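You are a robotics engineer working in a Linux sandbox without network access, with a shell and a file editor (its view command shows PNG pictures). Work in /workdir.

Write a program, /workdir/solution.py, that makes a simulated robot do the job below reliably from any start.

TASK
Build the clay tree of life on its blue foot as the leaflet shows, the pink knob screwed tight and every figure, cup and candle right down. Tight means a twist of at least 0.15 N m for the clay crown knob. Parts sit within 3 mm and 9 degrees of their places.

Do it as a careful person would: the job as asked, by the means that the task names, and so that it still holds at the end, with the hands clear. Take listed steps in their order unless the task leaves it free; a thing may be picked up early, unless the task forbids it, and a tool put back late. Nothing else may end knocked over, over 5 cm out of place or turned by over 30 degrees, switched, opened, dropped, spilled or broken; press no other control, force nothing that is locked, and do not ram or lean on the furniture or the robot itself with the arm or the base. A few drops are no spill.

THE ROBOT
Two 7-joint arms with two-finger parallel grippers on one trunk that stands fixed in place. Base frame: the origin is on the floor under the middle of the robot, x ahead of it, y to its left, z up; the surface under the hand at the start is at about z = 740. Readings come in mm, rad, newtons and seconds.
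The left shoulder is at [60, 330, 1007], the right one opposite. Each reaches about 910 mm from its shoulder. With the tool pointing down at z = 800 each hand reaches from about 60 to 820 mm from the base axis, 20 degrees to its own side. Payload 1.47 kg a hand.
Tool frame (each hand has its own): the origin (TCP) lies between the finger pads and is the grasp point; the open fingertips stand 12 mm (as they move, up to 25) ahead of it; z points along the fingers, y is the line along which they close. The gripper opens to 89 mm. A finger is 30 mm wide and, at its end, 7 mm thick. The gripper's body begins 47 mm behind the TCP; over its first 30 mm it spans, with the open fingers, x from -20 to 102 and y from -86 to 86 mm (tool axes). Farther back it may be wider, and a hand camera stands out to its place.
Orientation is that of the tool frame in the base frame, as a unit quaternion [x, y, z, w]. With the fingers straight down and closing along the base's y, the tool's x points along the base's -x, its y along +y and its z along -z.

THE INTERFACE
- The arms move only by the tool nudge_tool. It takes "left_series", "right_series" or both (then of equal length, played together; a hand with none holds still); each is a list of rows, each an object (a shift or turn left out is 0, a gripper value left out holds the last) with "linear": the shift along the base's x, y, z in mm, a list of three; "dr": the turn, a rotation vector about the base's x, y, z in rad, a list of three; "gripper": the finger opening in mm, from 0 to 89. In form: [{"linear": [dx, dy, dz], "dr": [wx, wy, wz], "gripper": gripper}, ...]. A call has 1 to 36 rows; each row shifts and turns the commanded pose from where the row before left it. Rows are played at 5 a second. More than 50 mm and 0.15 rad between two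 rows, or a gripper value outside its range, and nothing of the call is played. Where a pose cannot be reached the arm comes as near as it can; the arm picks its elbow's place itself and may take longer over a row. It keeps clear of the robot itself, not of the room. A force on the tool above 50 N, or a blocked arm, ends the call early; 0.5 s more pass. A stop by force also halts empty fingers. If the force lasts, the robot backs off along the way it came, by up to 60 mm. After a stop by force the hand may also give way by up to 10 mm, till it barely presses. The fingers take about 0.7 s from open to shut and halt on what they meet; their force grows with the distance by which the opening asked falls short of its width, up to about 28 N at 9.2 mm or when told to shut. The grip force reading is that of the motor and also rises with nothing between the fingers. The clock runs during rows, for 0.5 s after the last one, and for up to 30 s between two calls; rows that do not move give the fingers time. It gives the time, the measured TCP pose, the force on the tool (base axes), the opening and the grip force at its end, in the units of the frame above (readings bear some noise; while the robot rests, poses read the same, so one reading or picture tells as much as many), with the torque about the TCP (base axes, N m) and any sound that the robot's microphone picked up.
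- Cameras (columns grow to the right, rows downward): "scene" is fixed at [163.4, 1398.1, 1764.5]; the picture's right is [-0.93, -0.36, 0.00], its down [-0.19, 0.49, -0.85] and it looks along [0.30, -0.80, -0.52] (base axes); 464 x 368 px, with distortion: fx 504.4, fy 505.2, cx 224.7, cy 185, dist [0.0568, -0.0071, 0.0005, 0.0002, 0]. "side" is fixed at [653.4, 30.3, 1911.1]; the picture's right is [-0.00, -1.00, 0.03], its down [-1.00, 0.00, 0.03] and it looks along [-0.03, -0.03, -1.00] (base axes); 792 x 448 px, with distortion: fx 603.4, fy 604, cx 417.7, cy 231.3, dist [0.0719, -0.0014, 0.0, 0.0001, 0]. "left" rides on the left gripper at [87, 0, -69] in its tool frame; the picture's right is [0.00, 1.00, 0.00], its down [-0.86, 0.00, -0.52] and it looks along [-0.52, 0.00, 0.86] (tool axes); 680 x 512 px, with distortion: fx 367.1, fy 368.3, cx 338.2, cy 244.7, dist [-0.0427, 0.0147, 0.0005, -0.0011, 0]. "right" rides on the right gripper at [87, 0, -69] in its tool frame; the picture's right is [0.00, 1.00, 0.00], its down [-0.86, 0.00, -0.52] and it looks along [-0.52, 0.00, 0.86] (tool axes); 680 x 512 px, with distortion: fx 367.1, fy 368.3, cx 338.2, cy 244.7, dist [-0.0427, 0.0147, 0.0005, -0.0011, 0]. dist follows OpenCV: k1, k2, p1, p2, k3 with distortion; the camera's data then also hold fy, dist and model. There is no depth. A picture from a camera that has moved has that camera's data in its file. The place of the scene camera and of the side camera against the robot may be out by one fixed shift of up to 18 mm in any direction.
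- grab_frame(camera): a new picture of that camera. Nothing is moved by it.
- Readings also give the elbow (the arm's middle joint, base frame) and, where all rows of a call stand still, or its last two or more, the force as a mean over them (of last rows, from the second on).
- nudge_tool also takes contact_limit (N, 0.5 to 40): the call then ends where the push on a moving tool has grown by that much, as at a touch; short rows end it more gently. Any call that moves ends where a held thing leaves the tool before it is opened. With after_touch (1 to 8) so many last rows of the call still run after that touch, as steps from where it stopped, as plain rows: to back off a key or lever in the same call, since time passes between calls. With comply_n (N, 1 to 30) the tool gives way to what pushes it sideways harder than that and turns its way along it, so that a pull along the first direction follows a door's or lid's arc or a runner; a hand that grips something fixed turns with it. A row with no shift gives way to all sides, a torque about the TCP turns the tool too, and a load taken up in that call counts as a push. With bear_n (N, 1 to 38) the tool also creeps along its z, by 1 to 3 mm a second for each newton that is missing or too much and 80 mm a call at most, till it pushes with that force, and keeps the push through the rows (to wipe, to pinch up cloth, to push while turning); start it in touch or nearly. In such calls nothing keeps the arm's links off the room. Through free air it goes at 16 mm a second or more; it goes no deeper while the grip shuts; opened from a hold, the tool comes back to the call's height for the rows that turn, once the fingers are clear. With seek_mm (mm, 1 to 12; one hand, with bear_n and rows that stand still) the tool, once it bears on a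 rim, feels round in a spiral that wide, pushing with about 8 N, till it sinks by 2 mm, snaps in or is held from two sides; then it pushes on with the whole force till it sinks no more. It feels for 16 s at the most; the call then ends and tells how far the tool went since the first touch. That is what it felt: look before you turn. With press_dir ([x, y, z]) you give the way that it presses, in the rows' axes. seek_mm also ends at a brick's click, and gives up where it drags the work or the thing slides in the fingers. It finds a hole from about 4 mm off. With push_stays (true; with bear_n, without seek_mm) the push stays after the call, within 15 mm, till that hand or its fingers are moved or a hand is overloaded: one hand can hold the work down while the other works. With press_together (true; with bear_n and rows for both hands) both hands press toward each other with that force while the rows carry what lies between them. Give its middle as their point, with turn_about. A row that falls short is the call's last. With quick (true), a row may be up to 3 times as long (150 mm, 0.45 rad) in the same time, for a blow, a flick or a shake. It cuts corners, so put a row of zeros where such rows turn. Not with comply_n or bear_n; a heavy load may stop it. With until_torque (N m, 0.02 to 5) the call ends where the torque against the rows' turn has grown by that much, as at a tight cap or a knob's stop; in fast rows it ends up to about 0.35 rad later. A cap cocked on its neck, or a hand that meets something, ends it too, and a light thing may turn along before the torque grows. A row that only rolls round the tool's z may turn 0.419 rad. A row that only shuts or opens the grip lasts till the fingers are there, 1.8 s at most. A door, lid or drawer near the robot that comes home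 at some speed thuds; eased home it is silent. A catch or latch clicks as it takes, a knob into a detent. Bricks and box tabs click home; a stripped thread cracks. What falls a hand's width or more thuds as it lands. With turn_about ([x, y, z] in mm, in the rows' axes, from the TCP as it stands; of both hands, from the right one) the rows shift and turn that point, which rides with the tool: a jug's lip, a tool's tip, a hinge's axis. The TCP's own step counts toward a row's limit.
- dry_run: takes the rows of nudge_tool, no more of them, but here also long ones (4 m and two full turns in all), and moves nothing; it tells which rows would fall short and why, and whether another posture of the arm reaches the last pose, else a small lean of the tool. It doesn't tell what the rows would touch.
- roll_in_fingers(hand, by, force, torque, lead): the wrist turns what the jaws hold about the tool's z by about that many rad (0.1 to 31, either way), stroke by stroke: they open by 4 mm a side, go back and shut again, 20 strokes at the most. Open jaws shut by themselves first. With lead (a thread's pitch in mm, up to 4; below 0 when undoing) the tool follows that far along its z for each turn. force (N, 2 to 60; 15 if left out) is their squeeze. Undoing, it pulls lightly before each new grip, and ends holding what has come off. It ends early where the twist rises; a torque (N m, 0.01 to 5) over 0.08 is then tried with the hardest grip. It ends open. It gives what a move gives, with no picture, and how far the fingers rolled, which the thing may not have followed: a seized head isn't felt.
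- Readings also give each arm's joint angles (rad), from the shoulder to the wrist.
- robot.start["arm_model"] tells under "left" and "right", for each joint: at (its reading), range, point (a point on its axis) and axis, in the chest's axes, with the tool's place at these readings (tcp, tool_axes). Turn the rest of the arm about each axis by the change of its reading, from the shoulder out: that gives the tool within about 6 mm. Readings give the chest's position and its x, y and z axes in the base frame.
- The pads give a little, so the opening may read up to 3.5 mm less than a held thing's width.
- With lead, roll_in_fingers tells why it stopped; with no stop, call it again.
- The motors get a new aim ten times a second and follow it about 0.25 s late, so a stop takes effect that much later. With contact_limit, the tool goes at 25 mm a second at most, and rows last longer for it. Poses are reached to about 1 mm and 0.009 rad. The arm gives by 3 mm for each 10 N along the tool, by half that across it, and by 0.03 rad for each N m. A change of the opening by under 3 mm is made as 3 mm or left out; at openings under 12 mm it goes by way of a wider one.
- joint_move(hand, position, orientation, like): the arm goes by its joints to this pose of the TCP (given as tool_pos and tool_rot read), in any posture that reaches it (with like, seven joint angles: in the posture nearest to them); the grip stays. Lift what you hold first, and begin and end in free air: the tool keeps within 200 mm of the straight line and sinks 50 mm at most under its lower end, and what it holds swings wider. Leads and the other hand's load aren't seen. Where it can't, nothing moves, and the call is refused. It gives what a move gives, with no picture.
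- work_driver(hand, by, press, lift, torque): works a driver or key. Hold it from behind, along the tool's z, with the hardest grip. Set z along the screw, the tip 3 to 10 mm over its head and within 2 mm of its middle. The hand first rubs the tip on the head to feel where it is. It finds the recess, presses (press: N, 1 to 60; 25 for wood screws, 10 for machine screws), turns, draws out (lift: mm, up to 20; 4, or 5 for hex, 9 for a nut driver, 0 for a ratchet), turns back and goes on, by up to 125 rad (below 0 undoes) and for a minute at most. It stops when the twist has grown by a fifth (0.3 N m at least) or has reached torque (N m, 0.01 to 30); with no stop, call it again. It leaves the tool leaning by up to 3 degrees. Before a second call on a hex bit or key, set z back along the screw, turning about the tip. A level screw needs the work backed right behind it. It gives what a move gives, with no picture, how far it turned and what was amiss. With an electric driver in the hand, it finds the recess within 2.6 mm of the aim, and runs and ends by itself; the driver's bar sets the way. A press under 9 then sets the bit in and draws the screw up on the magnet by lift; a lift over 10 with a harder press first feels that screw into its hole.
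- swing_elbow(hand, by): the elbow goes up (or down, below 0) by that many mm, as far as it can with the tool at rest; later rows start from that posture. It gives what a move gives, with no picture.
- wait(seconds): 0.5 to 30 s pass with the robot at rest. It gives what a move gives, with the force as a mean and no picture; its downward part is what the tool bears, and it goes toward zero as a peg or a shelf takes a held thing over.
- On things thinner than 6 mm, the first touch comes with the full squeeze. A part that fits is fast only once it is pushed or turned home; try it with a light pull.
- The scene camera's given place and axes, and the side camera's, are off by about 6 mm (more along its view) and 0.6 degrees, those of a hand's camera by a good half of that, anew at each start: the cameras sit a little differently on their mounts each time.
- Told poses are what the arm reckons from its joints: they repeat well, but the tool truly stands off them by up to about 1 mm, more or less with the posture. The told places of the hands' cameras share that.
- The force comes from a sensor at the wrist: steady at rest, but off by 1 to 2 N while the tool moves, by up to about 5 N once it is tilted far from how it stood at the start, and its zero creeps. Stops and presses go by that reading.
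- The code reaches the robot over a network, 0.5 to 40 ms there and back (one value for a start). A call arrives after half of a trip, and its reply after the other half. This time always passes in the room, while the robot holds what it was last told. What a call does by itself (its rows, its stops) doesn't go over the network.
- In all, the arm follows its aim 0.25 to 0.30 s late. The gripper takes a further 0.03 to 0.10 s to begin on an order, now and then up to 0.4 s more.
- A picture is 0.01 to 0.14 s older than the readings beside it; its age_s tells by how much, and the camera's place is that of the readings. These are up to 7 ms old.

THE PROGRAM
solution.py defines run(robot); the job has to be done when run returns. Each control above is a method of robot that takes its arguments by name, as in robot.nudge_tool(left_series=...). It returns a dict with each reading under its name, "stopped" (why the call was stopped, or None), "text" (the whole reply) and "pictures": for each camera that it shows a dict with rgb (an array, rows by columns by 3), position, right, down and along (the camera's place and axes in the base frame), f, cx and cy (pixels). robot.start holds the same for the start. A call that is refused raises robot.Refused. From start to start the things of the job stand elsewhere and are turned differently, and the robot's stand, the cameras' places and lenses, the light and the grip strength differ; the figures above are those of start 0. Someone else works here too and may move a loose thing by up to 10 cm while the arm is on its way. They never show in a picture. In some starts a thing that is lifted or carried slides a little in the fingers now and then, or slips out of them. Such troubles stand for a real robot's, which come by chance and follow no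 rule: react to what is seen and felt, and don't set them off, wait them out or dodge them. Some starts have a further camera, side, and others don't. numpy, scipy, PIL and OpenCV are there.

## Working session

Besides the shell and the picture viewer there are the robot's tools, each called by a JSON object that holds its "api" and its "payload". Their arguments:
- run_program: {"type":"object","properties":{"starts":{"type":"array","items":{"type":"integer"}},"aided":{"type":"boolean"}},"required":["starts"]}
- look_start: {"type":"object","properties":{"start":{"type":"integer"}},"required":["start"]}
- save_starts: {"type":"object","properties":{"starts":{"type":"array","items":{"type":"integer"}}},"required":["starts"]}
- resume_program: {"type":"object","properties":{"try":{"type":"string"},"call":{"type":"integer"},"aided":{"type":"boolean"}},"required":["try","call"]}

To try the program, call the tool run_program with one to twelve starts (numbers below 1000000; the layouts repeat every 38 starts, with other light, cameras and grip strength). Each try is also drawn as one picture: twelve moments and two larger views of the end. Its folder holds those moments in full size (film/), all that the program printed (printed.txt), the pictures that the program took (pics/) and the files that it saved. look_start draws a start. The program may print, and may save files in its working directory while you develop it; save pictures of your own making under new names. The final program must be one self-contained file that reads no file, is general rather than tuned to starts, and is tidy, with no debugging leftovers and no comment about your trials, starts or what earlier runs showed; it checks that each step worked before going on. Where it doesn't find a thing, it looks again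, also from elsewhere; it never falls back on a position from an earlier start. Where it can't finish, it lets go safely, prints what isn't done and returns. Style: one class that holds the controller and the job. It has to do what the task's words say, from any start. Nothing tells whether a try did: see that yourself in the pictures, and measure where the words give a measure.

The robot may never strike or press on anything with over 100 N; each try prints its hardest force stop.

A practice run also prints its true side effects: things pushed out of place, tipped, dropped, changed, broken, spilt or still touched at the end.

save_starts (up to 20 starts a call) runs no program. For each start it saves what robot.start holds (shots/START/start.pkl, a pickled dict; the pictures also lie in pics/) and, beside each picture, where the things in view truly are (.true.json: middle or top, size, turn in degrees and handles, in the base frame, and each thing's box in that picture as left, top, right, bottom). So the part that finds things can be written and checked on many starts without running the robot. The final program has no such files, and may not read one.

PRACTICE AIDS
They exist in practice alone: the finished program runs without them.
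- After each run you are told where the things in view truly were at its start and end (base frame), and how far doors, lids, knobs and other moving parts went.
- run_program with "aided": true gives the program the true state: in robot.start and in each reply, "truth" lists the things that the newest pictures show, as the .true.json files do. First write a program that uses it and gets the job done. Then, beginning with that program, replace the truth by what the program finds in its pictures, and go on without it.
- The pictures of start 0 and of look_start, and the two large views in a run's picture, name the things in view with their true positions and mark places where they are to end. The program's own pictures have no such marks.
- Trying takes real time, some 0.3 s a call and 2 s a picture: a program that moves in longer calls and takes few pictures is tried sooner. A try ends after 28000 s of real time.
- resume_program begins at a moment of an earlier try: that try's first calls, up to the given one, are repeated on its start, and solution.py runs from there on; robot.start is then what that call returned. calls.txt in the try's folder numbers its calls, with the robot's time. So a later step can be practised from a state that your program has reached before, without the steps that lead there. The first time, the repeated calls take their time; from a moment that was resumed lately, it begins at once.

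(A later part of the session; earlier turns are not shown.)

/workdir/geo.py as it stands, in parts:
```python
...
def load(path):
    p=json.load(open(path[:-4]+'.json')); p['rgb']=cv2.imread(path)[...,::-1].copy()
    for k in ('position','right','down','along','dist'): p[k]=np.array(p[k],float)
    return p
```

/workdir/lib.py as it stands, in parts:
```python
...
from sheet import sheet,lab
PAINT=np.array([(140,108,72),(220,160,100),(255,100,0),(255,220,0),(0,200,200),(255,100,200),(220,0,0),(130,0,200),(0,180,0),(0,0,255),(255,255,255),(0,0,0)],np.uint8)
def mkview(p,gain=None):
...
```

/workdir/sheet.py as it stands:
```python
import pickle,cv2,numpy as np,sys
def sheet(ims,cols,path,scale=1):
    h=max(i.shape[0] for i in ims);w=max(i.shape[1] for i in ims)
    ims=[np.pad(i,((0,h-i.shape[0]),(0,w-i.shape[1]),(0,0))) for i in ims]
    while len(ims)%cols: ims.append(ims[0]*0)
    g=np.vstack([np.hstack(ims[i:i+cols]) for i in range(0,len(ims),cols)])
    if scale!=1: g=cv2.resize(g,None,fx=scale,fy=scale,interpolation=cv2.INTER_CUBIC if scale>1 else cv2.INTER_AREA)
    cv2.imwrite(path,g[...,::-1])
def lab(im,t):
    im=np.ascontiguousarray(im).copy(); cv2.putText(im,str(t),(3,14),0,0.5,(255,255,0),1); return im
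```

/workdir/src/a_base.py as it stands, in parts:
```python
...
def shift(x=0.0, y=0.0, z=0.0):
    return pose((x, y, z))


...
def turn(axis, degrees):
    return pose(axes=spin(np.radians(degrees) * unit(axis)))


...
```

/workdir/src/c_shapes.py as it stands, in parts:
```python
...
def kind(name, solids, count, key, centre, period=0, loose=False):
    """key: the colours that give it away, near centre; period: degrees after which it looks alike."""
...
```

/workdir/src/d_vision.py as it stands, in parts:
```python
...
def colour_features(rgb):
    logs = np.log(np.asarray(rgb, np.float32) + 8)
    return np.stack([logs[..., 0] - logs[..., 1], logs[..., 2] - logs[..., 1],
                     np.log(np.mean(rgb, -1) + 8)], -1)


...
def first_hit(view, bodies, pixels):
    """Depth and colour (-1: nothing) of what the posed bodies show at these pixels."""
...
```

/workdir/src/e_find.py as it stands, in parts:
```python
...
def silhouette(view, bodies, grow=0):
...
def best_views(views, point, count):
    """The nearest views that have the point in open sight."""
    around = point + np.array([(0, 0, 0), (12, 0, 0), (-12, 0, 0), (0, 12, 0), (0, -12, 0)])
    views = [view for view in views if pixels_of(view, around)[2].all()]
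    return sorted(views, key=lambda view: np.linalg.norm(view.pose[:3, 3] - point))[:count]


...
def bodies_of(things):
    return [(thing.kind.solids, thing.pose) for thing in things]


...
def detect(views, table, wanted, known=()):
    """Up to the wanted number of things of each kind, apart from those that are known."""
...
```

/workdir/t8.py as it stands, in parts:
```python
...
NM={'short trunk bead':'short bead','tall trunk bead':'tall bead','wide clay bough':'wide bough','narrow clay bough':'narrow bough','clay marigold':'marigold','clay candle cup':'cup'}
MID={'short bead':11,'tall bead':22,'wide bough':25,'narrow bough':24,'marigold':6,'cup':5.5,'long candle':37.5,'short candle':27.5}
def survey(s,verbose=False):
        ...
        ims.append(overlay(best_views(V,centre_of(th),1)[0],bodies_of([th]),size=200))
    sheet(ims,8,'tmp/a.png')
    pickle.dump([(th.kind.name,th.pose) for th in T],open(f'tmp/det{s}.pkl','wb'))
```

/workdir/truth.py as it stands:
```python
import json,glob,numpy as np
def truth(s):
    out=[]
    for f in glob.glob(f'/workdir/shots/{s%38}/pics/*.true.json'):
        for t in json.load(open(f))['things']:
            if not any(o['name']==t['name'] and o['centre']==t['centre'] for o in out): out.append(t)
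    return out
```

View /workdir/runs/006_start0/film.png

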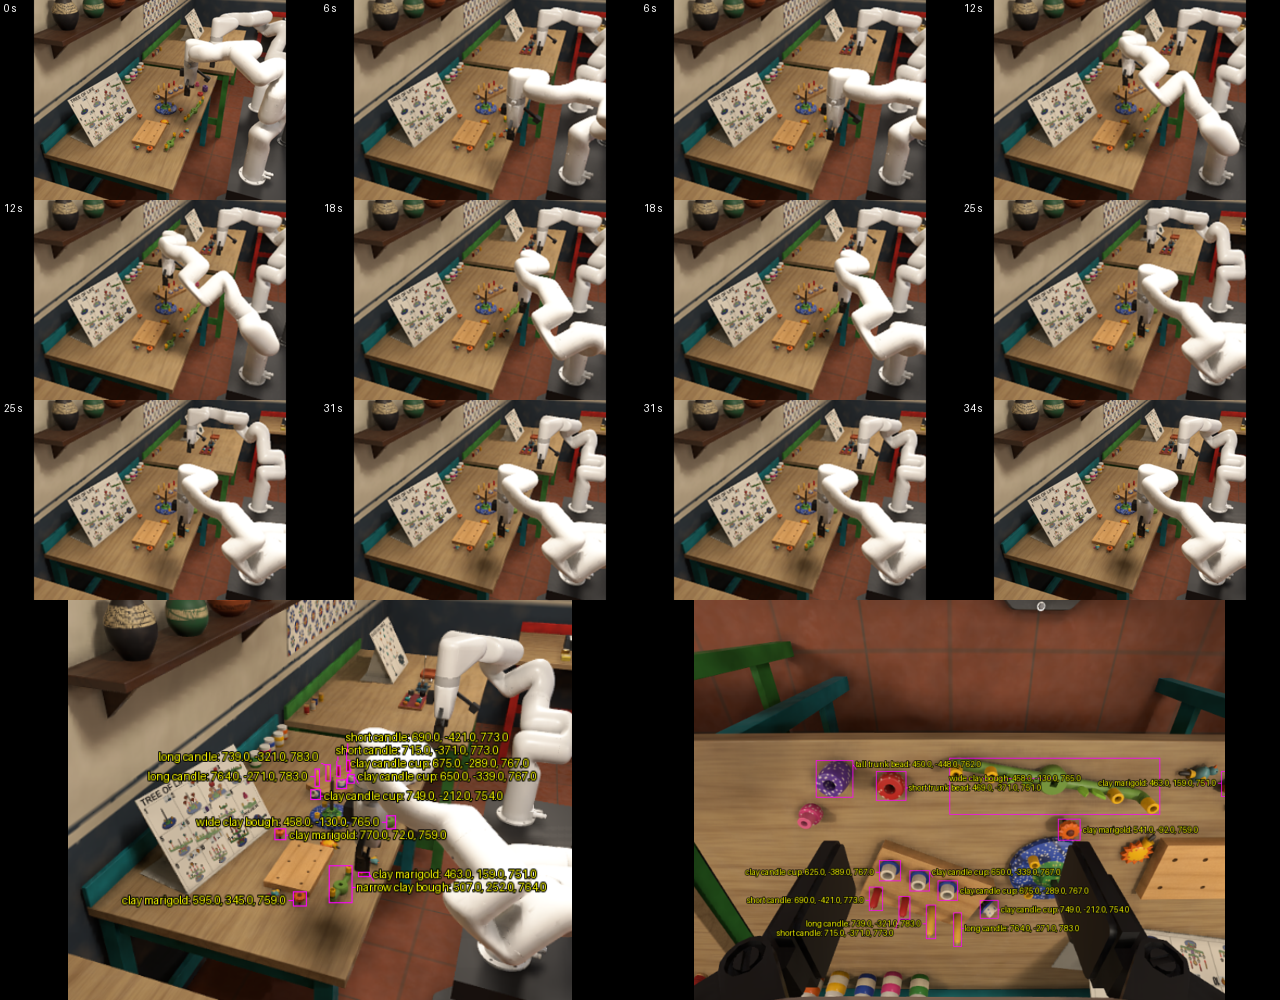

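```bash
cd /workdir && cat start0/pics/000_side.json | head -50; ls start0/pics shots/0/pics; python3 -c "
import json
d=json.load(open('shots/0/pics/000_side.true.json')); print({k:(v if k!='things' else len(v)) for k,v in d.items()})"
```

```text
{"position": [653.4, 30.3, 1911.1], "right": [-0.0002, -0.9997, 0.026], "down": [-0.9996, 0.001, 0.0292], "along": [-0.0292, -0.026, -0.9992], "f": 603.4, "cx": 417.7, "cy": 231.3, "fy": 604.0, "dist": [0.0719, -0.0014, 0.0, 0.0001, 0], "model": "radial", "age_s": 0.088}shots/0/pics:
000_left.json
000_left.png
000_left.true.json
000_right.json
000_right.png
000_right.true.json
000_scene.json
000_scene.png
000_scene.true.json
000_side.json
000_side.png
000_side.true.json

start0/pics:
000_left.json
000_left.png
000_right.json
000_right.png
000_scene.json
000_scene.png
000_side.json
000_side.png
{'time_s': 0.0, 'things': 16}
```

```bash
cd /workdir && cat > t9.py <<'EOF'
# label survey pictures with truth-seeded fits, to train the palette
from t8 import *
STARTS=[0,2,8,9,12,14,20,21,28,30,31,35]
def seeded(s):
    S,V=survey(s)
    T=detect(V,740,{'foot':1,'rack':2,'wide bough':1,'narrow bough':1})
    for x in truth(s):
        n=NM.get(x['name'],x['name'])
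        if 'bough' in n or x['tilt']>1: continue
        P=shift(*(np.array(x['centre'])-[0,0,MID[n]]))@turn(Z,x['yaw'])
        vs=best_views(V,P[:3,3]+[0,0,15],4)
        if not vs: continue
        th=fit(KINDS[n],P,vs,(1,1,.5,.02,.02,10),bodies_of(T),(3,2,2)); T.append(th)
    T+=detect(V,740,{'knob':1,'bird':2,'sun':1},T)
    return V,T
if __name__=='__main__':
  for s in map(int,sys.argv[1:]):
    V,T=seeded(s)
    pickle.dump([(t.kind.name,t.pose,t.edges,t.colour) for t in T],open(f'tmp/seed{s}.pkl','wb'))
    print(s,' '.join(f"{t.kind.name[:4]}:{t.edges:.1f}/{t.colour:.1f}" for t in T),flush=True)
EOF
export OMP_NUM_THREADS=1 OPENBLAS_NUM_THREADS=1; (python3 t9.py 0 2 8 9 12 14 > tmp/o1.txt & python3 t9.py 20 21 28 30 31 35 > tmp/o2.txt; wait); cat tmp/o1.txt tmp/o2.txt
```

```text
0 foot:0.7/0.2 rack:0.8/0.5 rack:0.7/0.3 wide:0.8/0.8 narr:0.8/0.8 shor:0.3/-0.5 tall:0.9/0.7 mari:0.8/0.7 long:0.9/0.2 mari:0.8/0.7 cup:0.9/0.5 long:0.9/0.2 cup:0.9/0.6 shor:0.8/-0.3 mari:0.9/0.7 cup:0.9/0.5 shor:0.7/-0.3 sun:0.8/0.7 knob:0.9/0.9 bird:0.7/0.3
2 rack:0.9/0.7 rack:0.7/0.3 wide:0.9/0.8 narr:0.9/0.7 shor:0.3/-0.4 tall:0.8/0.6 mari:0.9/0.8 cup:0.8/0.4 long:0.7/0.3 cup:0.9/0.4 long:0.8/0.3 cup:0.9/0.4 shor:0.8/-0.2 mari:0.8/0.7 cup:0.9/0.4 shor:0.7/-0.2 sun:0.7/0.7 knob:0.9/0.9
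8 foot:0.7/0.2 rack:0.8/0.4 rack:0.6/0.3 wide:0.9/0.8 narr:0.9/0.7 shor:0.2/-0.5 tall:0.8/0.6 mari:0.9/0.7 cup:0.9/0.4 long:0.9/0.3 cup:1.0/0.5 long:0.9/0.3 mari:0.8/0.7 cup:1.0/0.6 shor:0.8/-0.2 mari:0.9/0.7 cup:1.0/0.5 shor:0.8/-0.2 sun:0.8/0.7 knob:0.9/0.9
9 foot:0.7/0.2 rack:0.7/0.5 rack:0.8/0.3 wide:0.9/0.7 narr:0.9/0.7 shor:0.3/-0.6 tall:0.8/0.6 cup:0.9/0.5 long:0.9/0.2 mari:0.8/0.7 cup:0.9/0.4 long:0.9/0.3 mari:0.8/0.7 cup:1.0/0.5 shor:0.6/-0.3 mari:0.9/0.7 cup:1.0/0.5 shor:0.7/-0.2 sun:0.8/0.6 knob:0.9/0.9
12 rack:0.5/0.6 rack:0.8/0.3 wide:0.9/0.8 narr:0.9/0.8 shor:0.3/-0.5 tall:0.9/0.7 mari:0.8/0.8 cup:1.0/0.5 long:0.9/0.3 mari:0.9/0.7 cup:0.9/0.5 long:0.9/0.3 mari:0.8/0.7 cup:0.9/0.5 shor:0.9/-0.2 cup:1.0/0.5 shor:0.8/-0.2 sun:0.8/0.7 knob:1.0/0.9
14 foot:0.7/0.1 rack:0.8/0.5 rack:0.7/0.4 wide:0.8/0.7 narr:0.9/0.7 shor:0.4/-0.4 tall:0.7/0.5 mari:0.8/0.7 cup:0.9/0.5 long:0.9/0.2 mari:0.9/0.7 cup:0.9/0.5 long:0.9/0.2 mari:0.9/0.7 cup:0.8/0.4 shor:0.7/-0.4 mari:0.9/0.8 shor:0.7/-0.3 sun:0.8/0.7 knob:1.0/0.9 bird:0.6/0.3 bird:0.6/0.2
20 rack:0.9/0.7 rack:0.7/0.3 wide:0.9/0.7 narr:0.9/0.8 shor:0.2/-0.5 tall:0.8/0.5 mari:0.8/0.7 cup:0.9/0.4 long:0.9/0.3 mari:0.7/0.8 cup:0.9/0.4 long:0.8/0.4 mari:1.0/0.7 cup:0.9/0.4 shor:0.6/-0.2 mari:0.9/0.8 cup:0.9/0.4 shor:0.5/-0.3 sun:0.7/0.7 knob:0.9/0.9
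21 foot:0.7/0.2 rack:0.9/0.4 wide:0.9/0.8 narr:0.9/0.7 shor:0.3/-0.5 tall:0.9/0.7 cup:0.9/0.5 long:0.6/0.3 mari:0.9/0.7 cup:0.9/0.5 long:0.7/0.3 mari:0.9/0.7 cup:0.9/0.5 shor:0.4/-0.3 mari:0.9/0.8 cup:0.9/0.5 shor:0.4/-0.3 sun:0.7/0.6 knob:0.9/0.9 bird:0.7/0.3
28 foot:0.6/0.2 rack:0.7/0.5 rack:0.7/0.2 wide:0.9/0.8 narr:0.8/0.7 shor:0.2/-0.3 tall:0.8/0.6 mari:0.9/0.8 long:0.8/0.3 mari:0.6/0.7 cup:0.9/0.5 long:0.9/0.2 mari:0.8/0.7 cup:0.9/0.5 shor:0.6/-0.3 mari:0.9/0.7 cup:0.9/0.5 shor:0.6/-0.3 knob:0.9/0.9 sun:0.7/0.6 bird:0.6/0.2
30 foot:0.7/0.2 rack:0.7/0.6 rack:0.7/0.4 wide:0.8/0.8 narr:0.7/0.7 shor:0.3/-0.4 tall:0.8/0.6 mari:0.8/0.7 cup:0.9/0.5 long:0.8/0.2 mari:0.9/0.7 cup:0.9/0.4 long:0.9/0.2 mari:0.8/0.7 cup:0.9/0.5 shor:0.7/-0.3 cup:0.9/0.4 shor:0.6/-0.3 sun:0.7/0.7 knob:1.0/0.9
31 foot:0.6/0.1 rack:0.9/0.7 rack:0.7/0.3 wide:0.9/0.7 narr:0.9/0.8 shor:0.4/-0.3 tall:0.8/0.5 mari:0.9/0.7 cup:0.8/0.4 long:0.9/0.3 mari:0.9/0.8 cup:0.8/0.5 long:0.8/0.3 mari:1.0/0.7 cup:0.9/0.5 shor:0.7/-0.2 cup:0.9/0.5 shor:0.7/-0.2 knob:0.9/0.9 sun:0.8/0.6
35 rack:0.9/0.7 rack:0.8/0.2 wide:0.8/0.7 narr:0.8/0.7 shor:0.4/-0.4 tall:0.8/0.5 mari:0.9/0.8 cup:0.9/0.3 long:0.9/0.3 cup:0.9/0.4 long:0.9/0.2 mari:0.8/0.8 cup:0.9/0.4 shor:0.7/-0.3 mari:0.9/0.6 cup:0.9/0.5 shor:0.8/-0.2 sun:0.8/0.7 knob:0.9/0.8
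```

```bash
cd /workdir && cat > t10.py <<'EOF'
from t8 import *
from t9 import STARTS
rng=np.random.default_rng(0)
D={}
for s in STARTS:
    S,V=survey(s); T=[Record(kind=KINDS[n],pose=P) for n,P,e,c in pickle.load(open(f'tmp/seed{s}.pkl','rb'))]
    B=bodies_of(T)
    for v in V[:6]+V[7:13]:
        for th in T:
            m=silhouette(v,bodies_of([th]))&~v.hidden
            if th.kind.name=='rack': m&=rng.random(m.shape)<0.05
            if th.kind.name=='foot': m&=rng.random(m.shape)<0.3
            r,c=np.nonzero(m)
            if len(r)<20: continue
            px=np.c_[c,r].astype(float)
            d0,c0=first_hit(v,bodies_of([th]),px); d1,c1=first_hit(v,B,px); ok=(d0<=d1+1e-6)&(c0>=0)
            for o in ((1.3,0),(-1.3,0),(0,1.3),(0,-1.3)): ok&=first_hit(v,B,px+o)[1]==c0
            cell=v.cell[r,c]; rgb=np.c_[cell>>12,(cell>>6)&63,cell&63]*4+1.5
            for k in np.unique(c0[ok]): D.setdefault((COLOURS[k],th.kind.name),[]).append(rgb[ok&(c0==k)])
        # table: around the things
        far=silhouette(v,B,2)|v.hidden; near=silhouette(v,B,25)&~far
        r,c=np.nonzero(near&(rng.random(near.shape)<0.05)); cell=v.cell[r,c]
        D.setdefault(('table','table'),[]).append(np.c_[cell>>12,(cell>>6)&63,cell&63]*4+1.5)
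D={k:np.concatenate(v) for k,v in D.items()}
pickle.dump(D,open('tmp/pix.pkl','wb'))
ims=[]
for k,v in sorted(D.items()):
    f=colour_features(v); print(k,len(v),np.median(f,0).round(2),(np.subtract(*np.percentile(f,[84,16],0))/2).round(2))
    im=np.full((200,200,3),60,np.uint8); i=rng.permutation(len(v))[:20000]
    u=np.clip(np.int32((f[i,:2]*[1,-1]+[2,1.8])*45),0,199); im[u[:,1],u[:,0]]=np.clip(v[i]*1.3,0,255); ims.append(lab(im,k[0]+' '+k[1]))
sheet(ims,8,'tmp/a.png')
EOF
OMP_NUM_THREADS=1 python3 t10.py
```

```text
('blue', 'cup') 50457 [-0.1   0.53  4.22] [0.1 0.1 0.2]
('blue', 'foot') 147638 [-0.08  0.39  4.45] [0.09 0.18 0.32]
('dark', 'bird') 887 [ 0.19 -0.24  3.95] [0.07 0.13 0.27]
('dark', 'cup') 24 [ 0.35 -0.42  3.87] [0.04 0.14 0.73]
('dark', 'foot') 16366 [ 0.18 -0.24  3.66] [0.13 0.14 0.19]
('dark', 'marigold') 1006 [ 0.43 -0.64  3.34] [0.14 0.18 0.26]
('dark', 'sun') 2371 [ 0.18 -0.22  4.03] [0.07 0.13 0.33]
('green', 'foot') 36320 [-0.45 -0.71  4.28] [0.16 0.13 0.28]
('green', 'narrow bough') 113258 [-0.18 -0.78  4.42] [0.05 0.09 0.35]
('green', 'wide bough') 250873 [-0.19 -0.79  4.46] [0.04 0.13 0.28]
('orange', 'bird') 38 [ 0.51 -0.45  4.59] [0.08 0.14 0.2 ]
('orange', 'marigold') 139166 [ 0.74 -0.81  4.59] [0.06 0.2  0.29]
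('orange', 'sun') 23344 [ 0.73 -0.88  4.57] [0.07 0.2  0.3 ]
('pink', 'bird') 1518 [0.89 0.3  4.62] [0.15 0.11 0.33]
('pink', 'knob') 40920 [0.86 0.25 4.63] [0.14 0.09 0.26]
('purple', 'tall bead') 67905 [0.39 0.49 4.35] [0.11 0.2  0.36]
('rack', 'rack') 143232 [ 0.32 -0.49  4.83] [0.03 0.04 0.23]
('red', 'short bead') 72054 [ 1.11 -0.18  4.42] [0.21 0.09 0.33]
('red', 'short candle') 33898 [ 1.25 -0.26  4.22] [0.11 0.1  0.21]
('table', 'table') 349208 [ 0.24 -0.37  4.7 ] [0.02 0.03 0.19]
('teal', 'bird') 9852 [-0.3  -0.04  4.54] [0.17 0.05 0.29]
('white', 'cup') 132595 [ 0.12 -0.17  4.86] [0.02 0.04 0.33]
('yellow', 'bird') 2519 [ 0.28 -0.98  4.83] [0.04 0.25 0.26]
('yellow', 'foot') 16163 [ 0.33 -1.25  4.54] [0.04 0.38 0.32]
('yellow', 'long candle') 62600 [ 0.34 -0.91  4.71] [0.05 0.07 0.21]
('yellow', 'narrow bough') 34728 [ 0.35 -1.45  4.58] [0.06 0.39 0.34]
('yellow', 'sun') 53623 [ 0.34 -1.46  4.85] [0.05 0.31 0.25]
('yellow', 'wide bough') 72977 [ 0.34 -1.47  4.61] [0.06 0.4  0.33]
```

View /workdir/tmp/a.png

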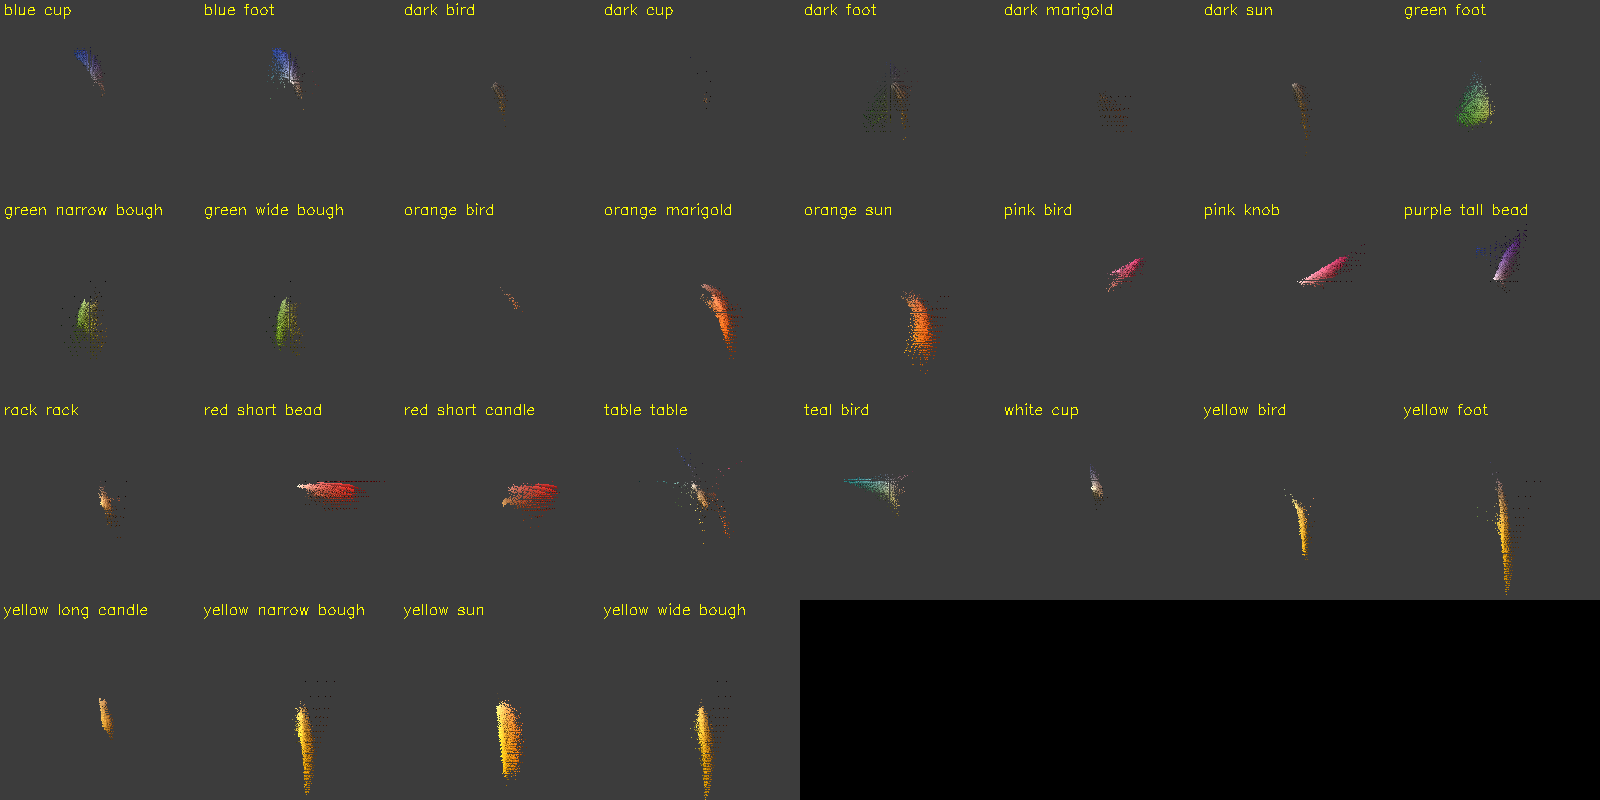

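```bash
cd /workdir && cat > t11.py <<'EOF'
from t8 import *
from t9 import STARTS
rng=np.random.default_rng(0)
D=pickle.load(open('tmp/pix.pkl','rb'))
if os.path.exists('tmp/pix2.pkl'): D.update(pickle.load(open('tmp/pix2.pkl','rb')))
if not os.path.exists('tmp/floor.pkl'):
    fl=[];fg=[]
    for s in STARTS:
        S,V=survey(s)
        for v in (V[0],V[4],V[5],V[7],V[11],V[12]):
            px=v.rgb[:110].reshape(-1,3); f=colour_features(px); px=px[(f[:,0]>0.4)&(f[:,0]<0.9)&(f[:,1]>-0.45)&(f[:,1]<0)]
            fl.append(px[rng.permutation(len(px))[:500]])
            px=v.rgb[cv2.erode(np.uint8(v.hidden),np.ones((11,11)))>0]; fg.append(px[rng.permutation(len(px))[:200]])
    pickle.dump((np.concatenate(fl),np.concatenate(fg)),open('tmp/floor.pkl','wb'))
fl,fg=pickle.load(open('tmp/floor.pkl','rb'))
D[('floor','floor')]=fl; D[('dark','finger')]=fg
names=['table','floor','rack','orange','yellow','teal','pink','red','purple','green','blue','white','dark']
K=dict(table=3,floor=1,rack=2,orange=2,yellow=3,teal=2,pink=2,red=2,purple=2,green=3,blue=2,white=2,dark=3)
F=[];L=[]
for i,n in enumerate(names):
    parts=[v for k,v in D.items() if k[0]==n and len(v)>500]
    v=np.concatenate([p[rng.integers(0,len(p),12000//len(parts))] for p in parts]); v=np.clip(v+rng.uniform(-2,2,v.shape),0,255)
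    f=colour_features(v); f+=rng.normal(0,1,f.shape)*([.004,.006,.03] if n in('table','rack') else [.015,.02,.05])
    F.append(f);L.append(np.full(len(f),i))
F=np.concatenate(F);L=np.concatenate(L)
C=[]
for i,n in enumerate(names):
    f=F[L==i]; u=np.linalg.svd((f-f.mean(0))*[1,1,.5],full_matrices=False)[2][0]; o=np.argsort(f@u)
    for ch in np.array_split(o,K[n]): C.append([i,1/K[n],np.median(f[ch],0),np.cov(f[ch].T)*.5])
cls=np.array([c[0] for c in C])
def dens(F):
    m=np.array([(((F-c[2])@np.linalg.inv(np.linalg.cholesky(c[3])).T)**2).sum(1) for c in C]).T
    return m,np.array([c[1]/np.sqrt(np.linalg.det(c[3])) for c in C])*(1+m/8)**-5.5
for it in range(40):
    m,p=dens(F); p=p*np.where(cls[None]==L[:,None],1,0.01); p/=p.sum(1,keepdims=True); p*=cls[None]==L[:,None]
    for j,c in enumerate(C):
        w=p[:,j]*11/(8+m[:,j]); c[2]=w@F/w.sum(); d=F-c[2]; c[3]=(d*w[:,None]).T@d/p[:,j].sum()+np.diag([1e-4,1e-4,1e-3]); c[1]=p[:,j].sum()/p[:,cls==c[0]].sum()
m,p=dens(F); P=np.array([p[:,cls==i].sum(1) for i in range(len(names))]).T; P/=P.sum(1,keepdims=True)
for i,n in enumerate(names):
    r=P[L==i].mean(0); print(n,' '.join(f'{names[j]}:{r[j]:.2f}' for j in np.argsort(-r)[:3]))
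out='''
# ---------------------------------------------------------------- paints
# Each paint is a mix of blobs over log(red / green), log(blue / green) and log(brightness):
# its name, the blob's weight, its middle and the lower triangle of its spread.

COLOURS = ("table", "floor", "rack", "orange", "yellow", "teal", "pink", "red", "purple", "green",
           "blue", "white", "dark")
WOOD = np.array([140.0, 108.0, 72.0])
PALETTE = (
'''
for i,w,mu,S in C:
    Lc=np.linalg.cholesky(S)
    out+=f'    ("{names[i]}", {w*(2 if i==0 else .5 if i==1 else 1):.2f}, ({", ".join(f"{x:.3f}" for x in mu)}), ({", ".join(f"{x:.3f}" for x in Lc[np.tril_indices(3)])})),\n'
open('src/c_palette.py','w').write(out+')\n')
EOF
OMP_NUM_THREADS=1 python3 t11.py; cat > t12.py <<'EOF'
from t8 import *
ims=[]
PAINT=np.insert(PAINT,1,(90,40,40),0) if len(PAINT)<len(COLOURS) else PAINT
for s,k in ((2,8),(28,2),(14,9)):
    S,V=survey(s); v=V[k]; ims+=[np.uint8(np.clip(v.rgb,0,255))[::-1,::-1],np.uint8(CHANCES[v.cell]@PAINT)[::-1,::-1]]
sheet(ims,2,'tmp/a.png',0.9)
EOF
sed -i 's/PAINT=np.array(\[(140,108,72),/PAINT=np.array([(140,108,72),(90,40,40),/' lib.py; python3 t12.py
```

```text
table table:0.92 dark:0.03 rack:0.02
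floor floor:0.95 dark:0.02 orange:0.01
rack rack:0.95 table:0.02 dark:0.01
orange orange:0.96 floor:0.02 dark:0.01
yellow yellow:0.96 dark:0.01 rack:0.01
teal teal:0.95 dark:0.02 white:0.01
pink pink:0.98 red:0.01 floor:0.01
red red:0.93 orange:0.02 floor:0.02
purple purple:0.98 blue:0.01 dark:0.01
green green:0.98 dark:0.01 teal:0.00
blue blue:0.97 purple:0.01 dark:0.01
white white:0.90 dark:0.08 blue:0.01
dark dark:0.83 white:0.07 table:0.04
```

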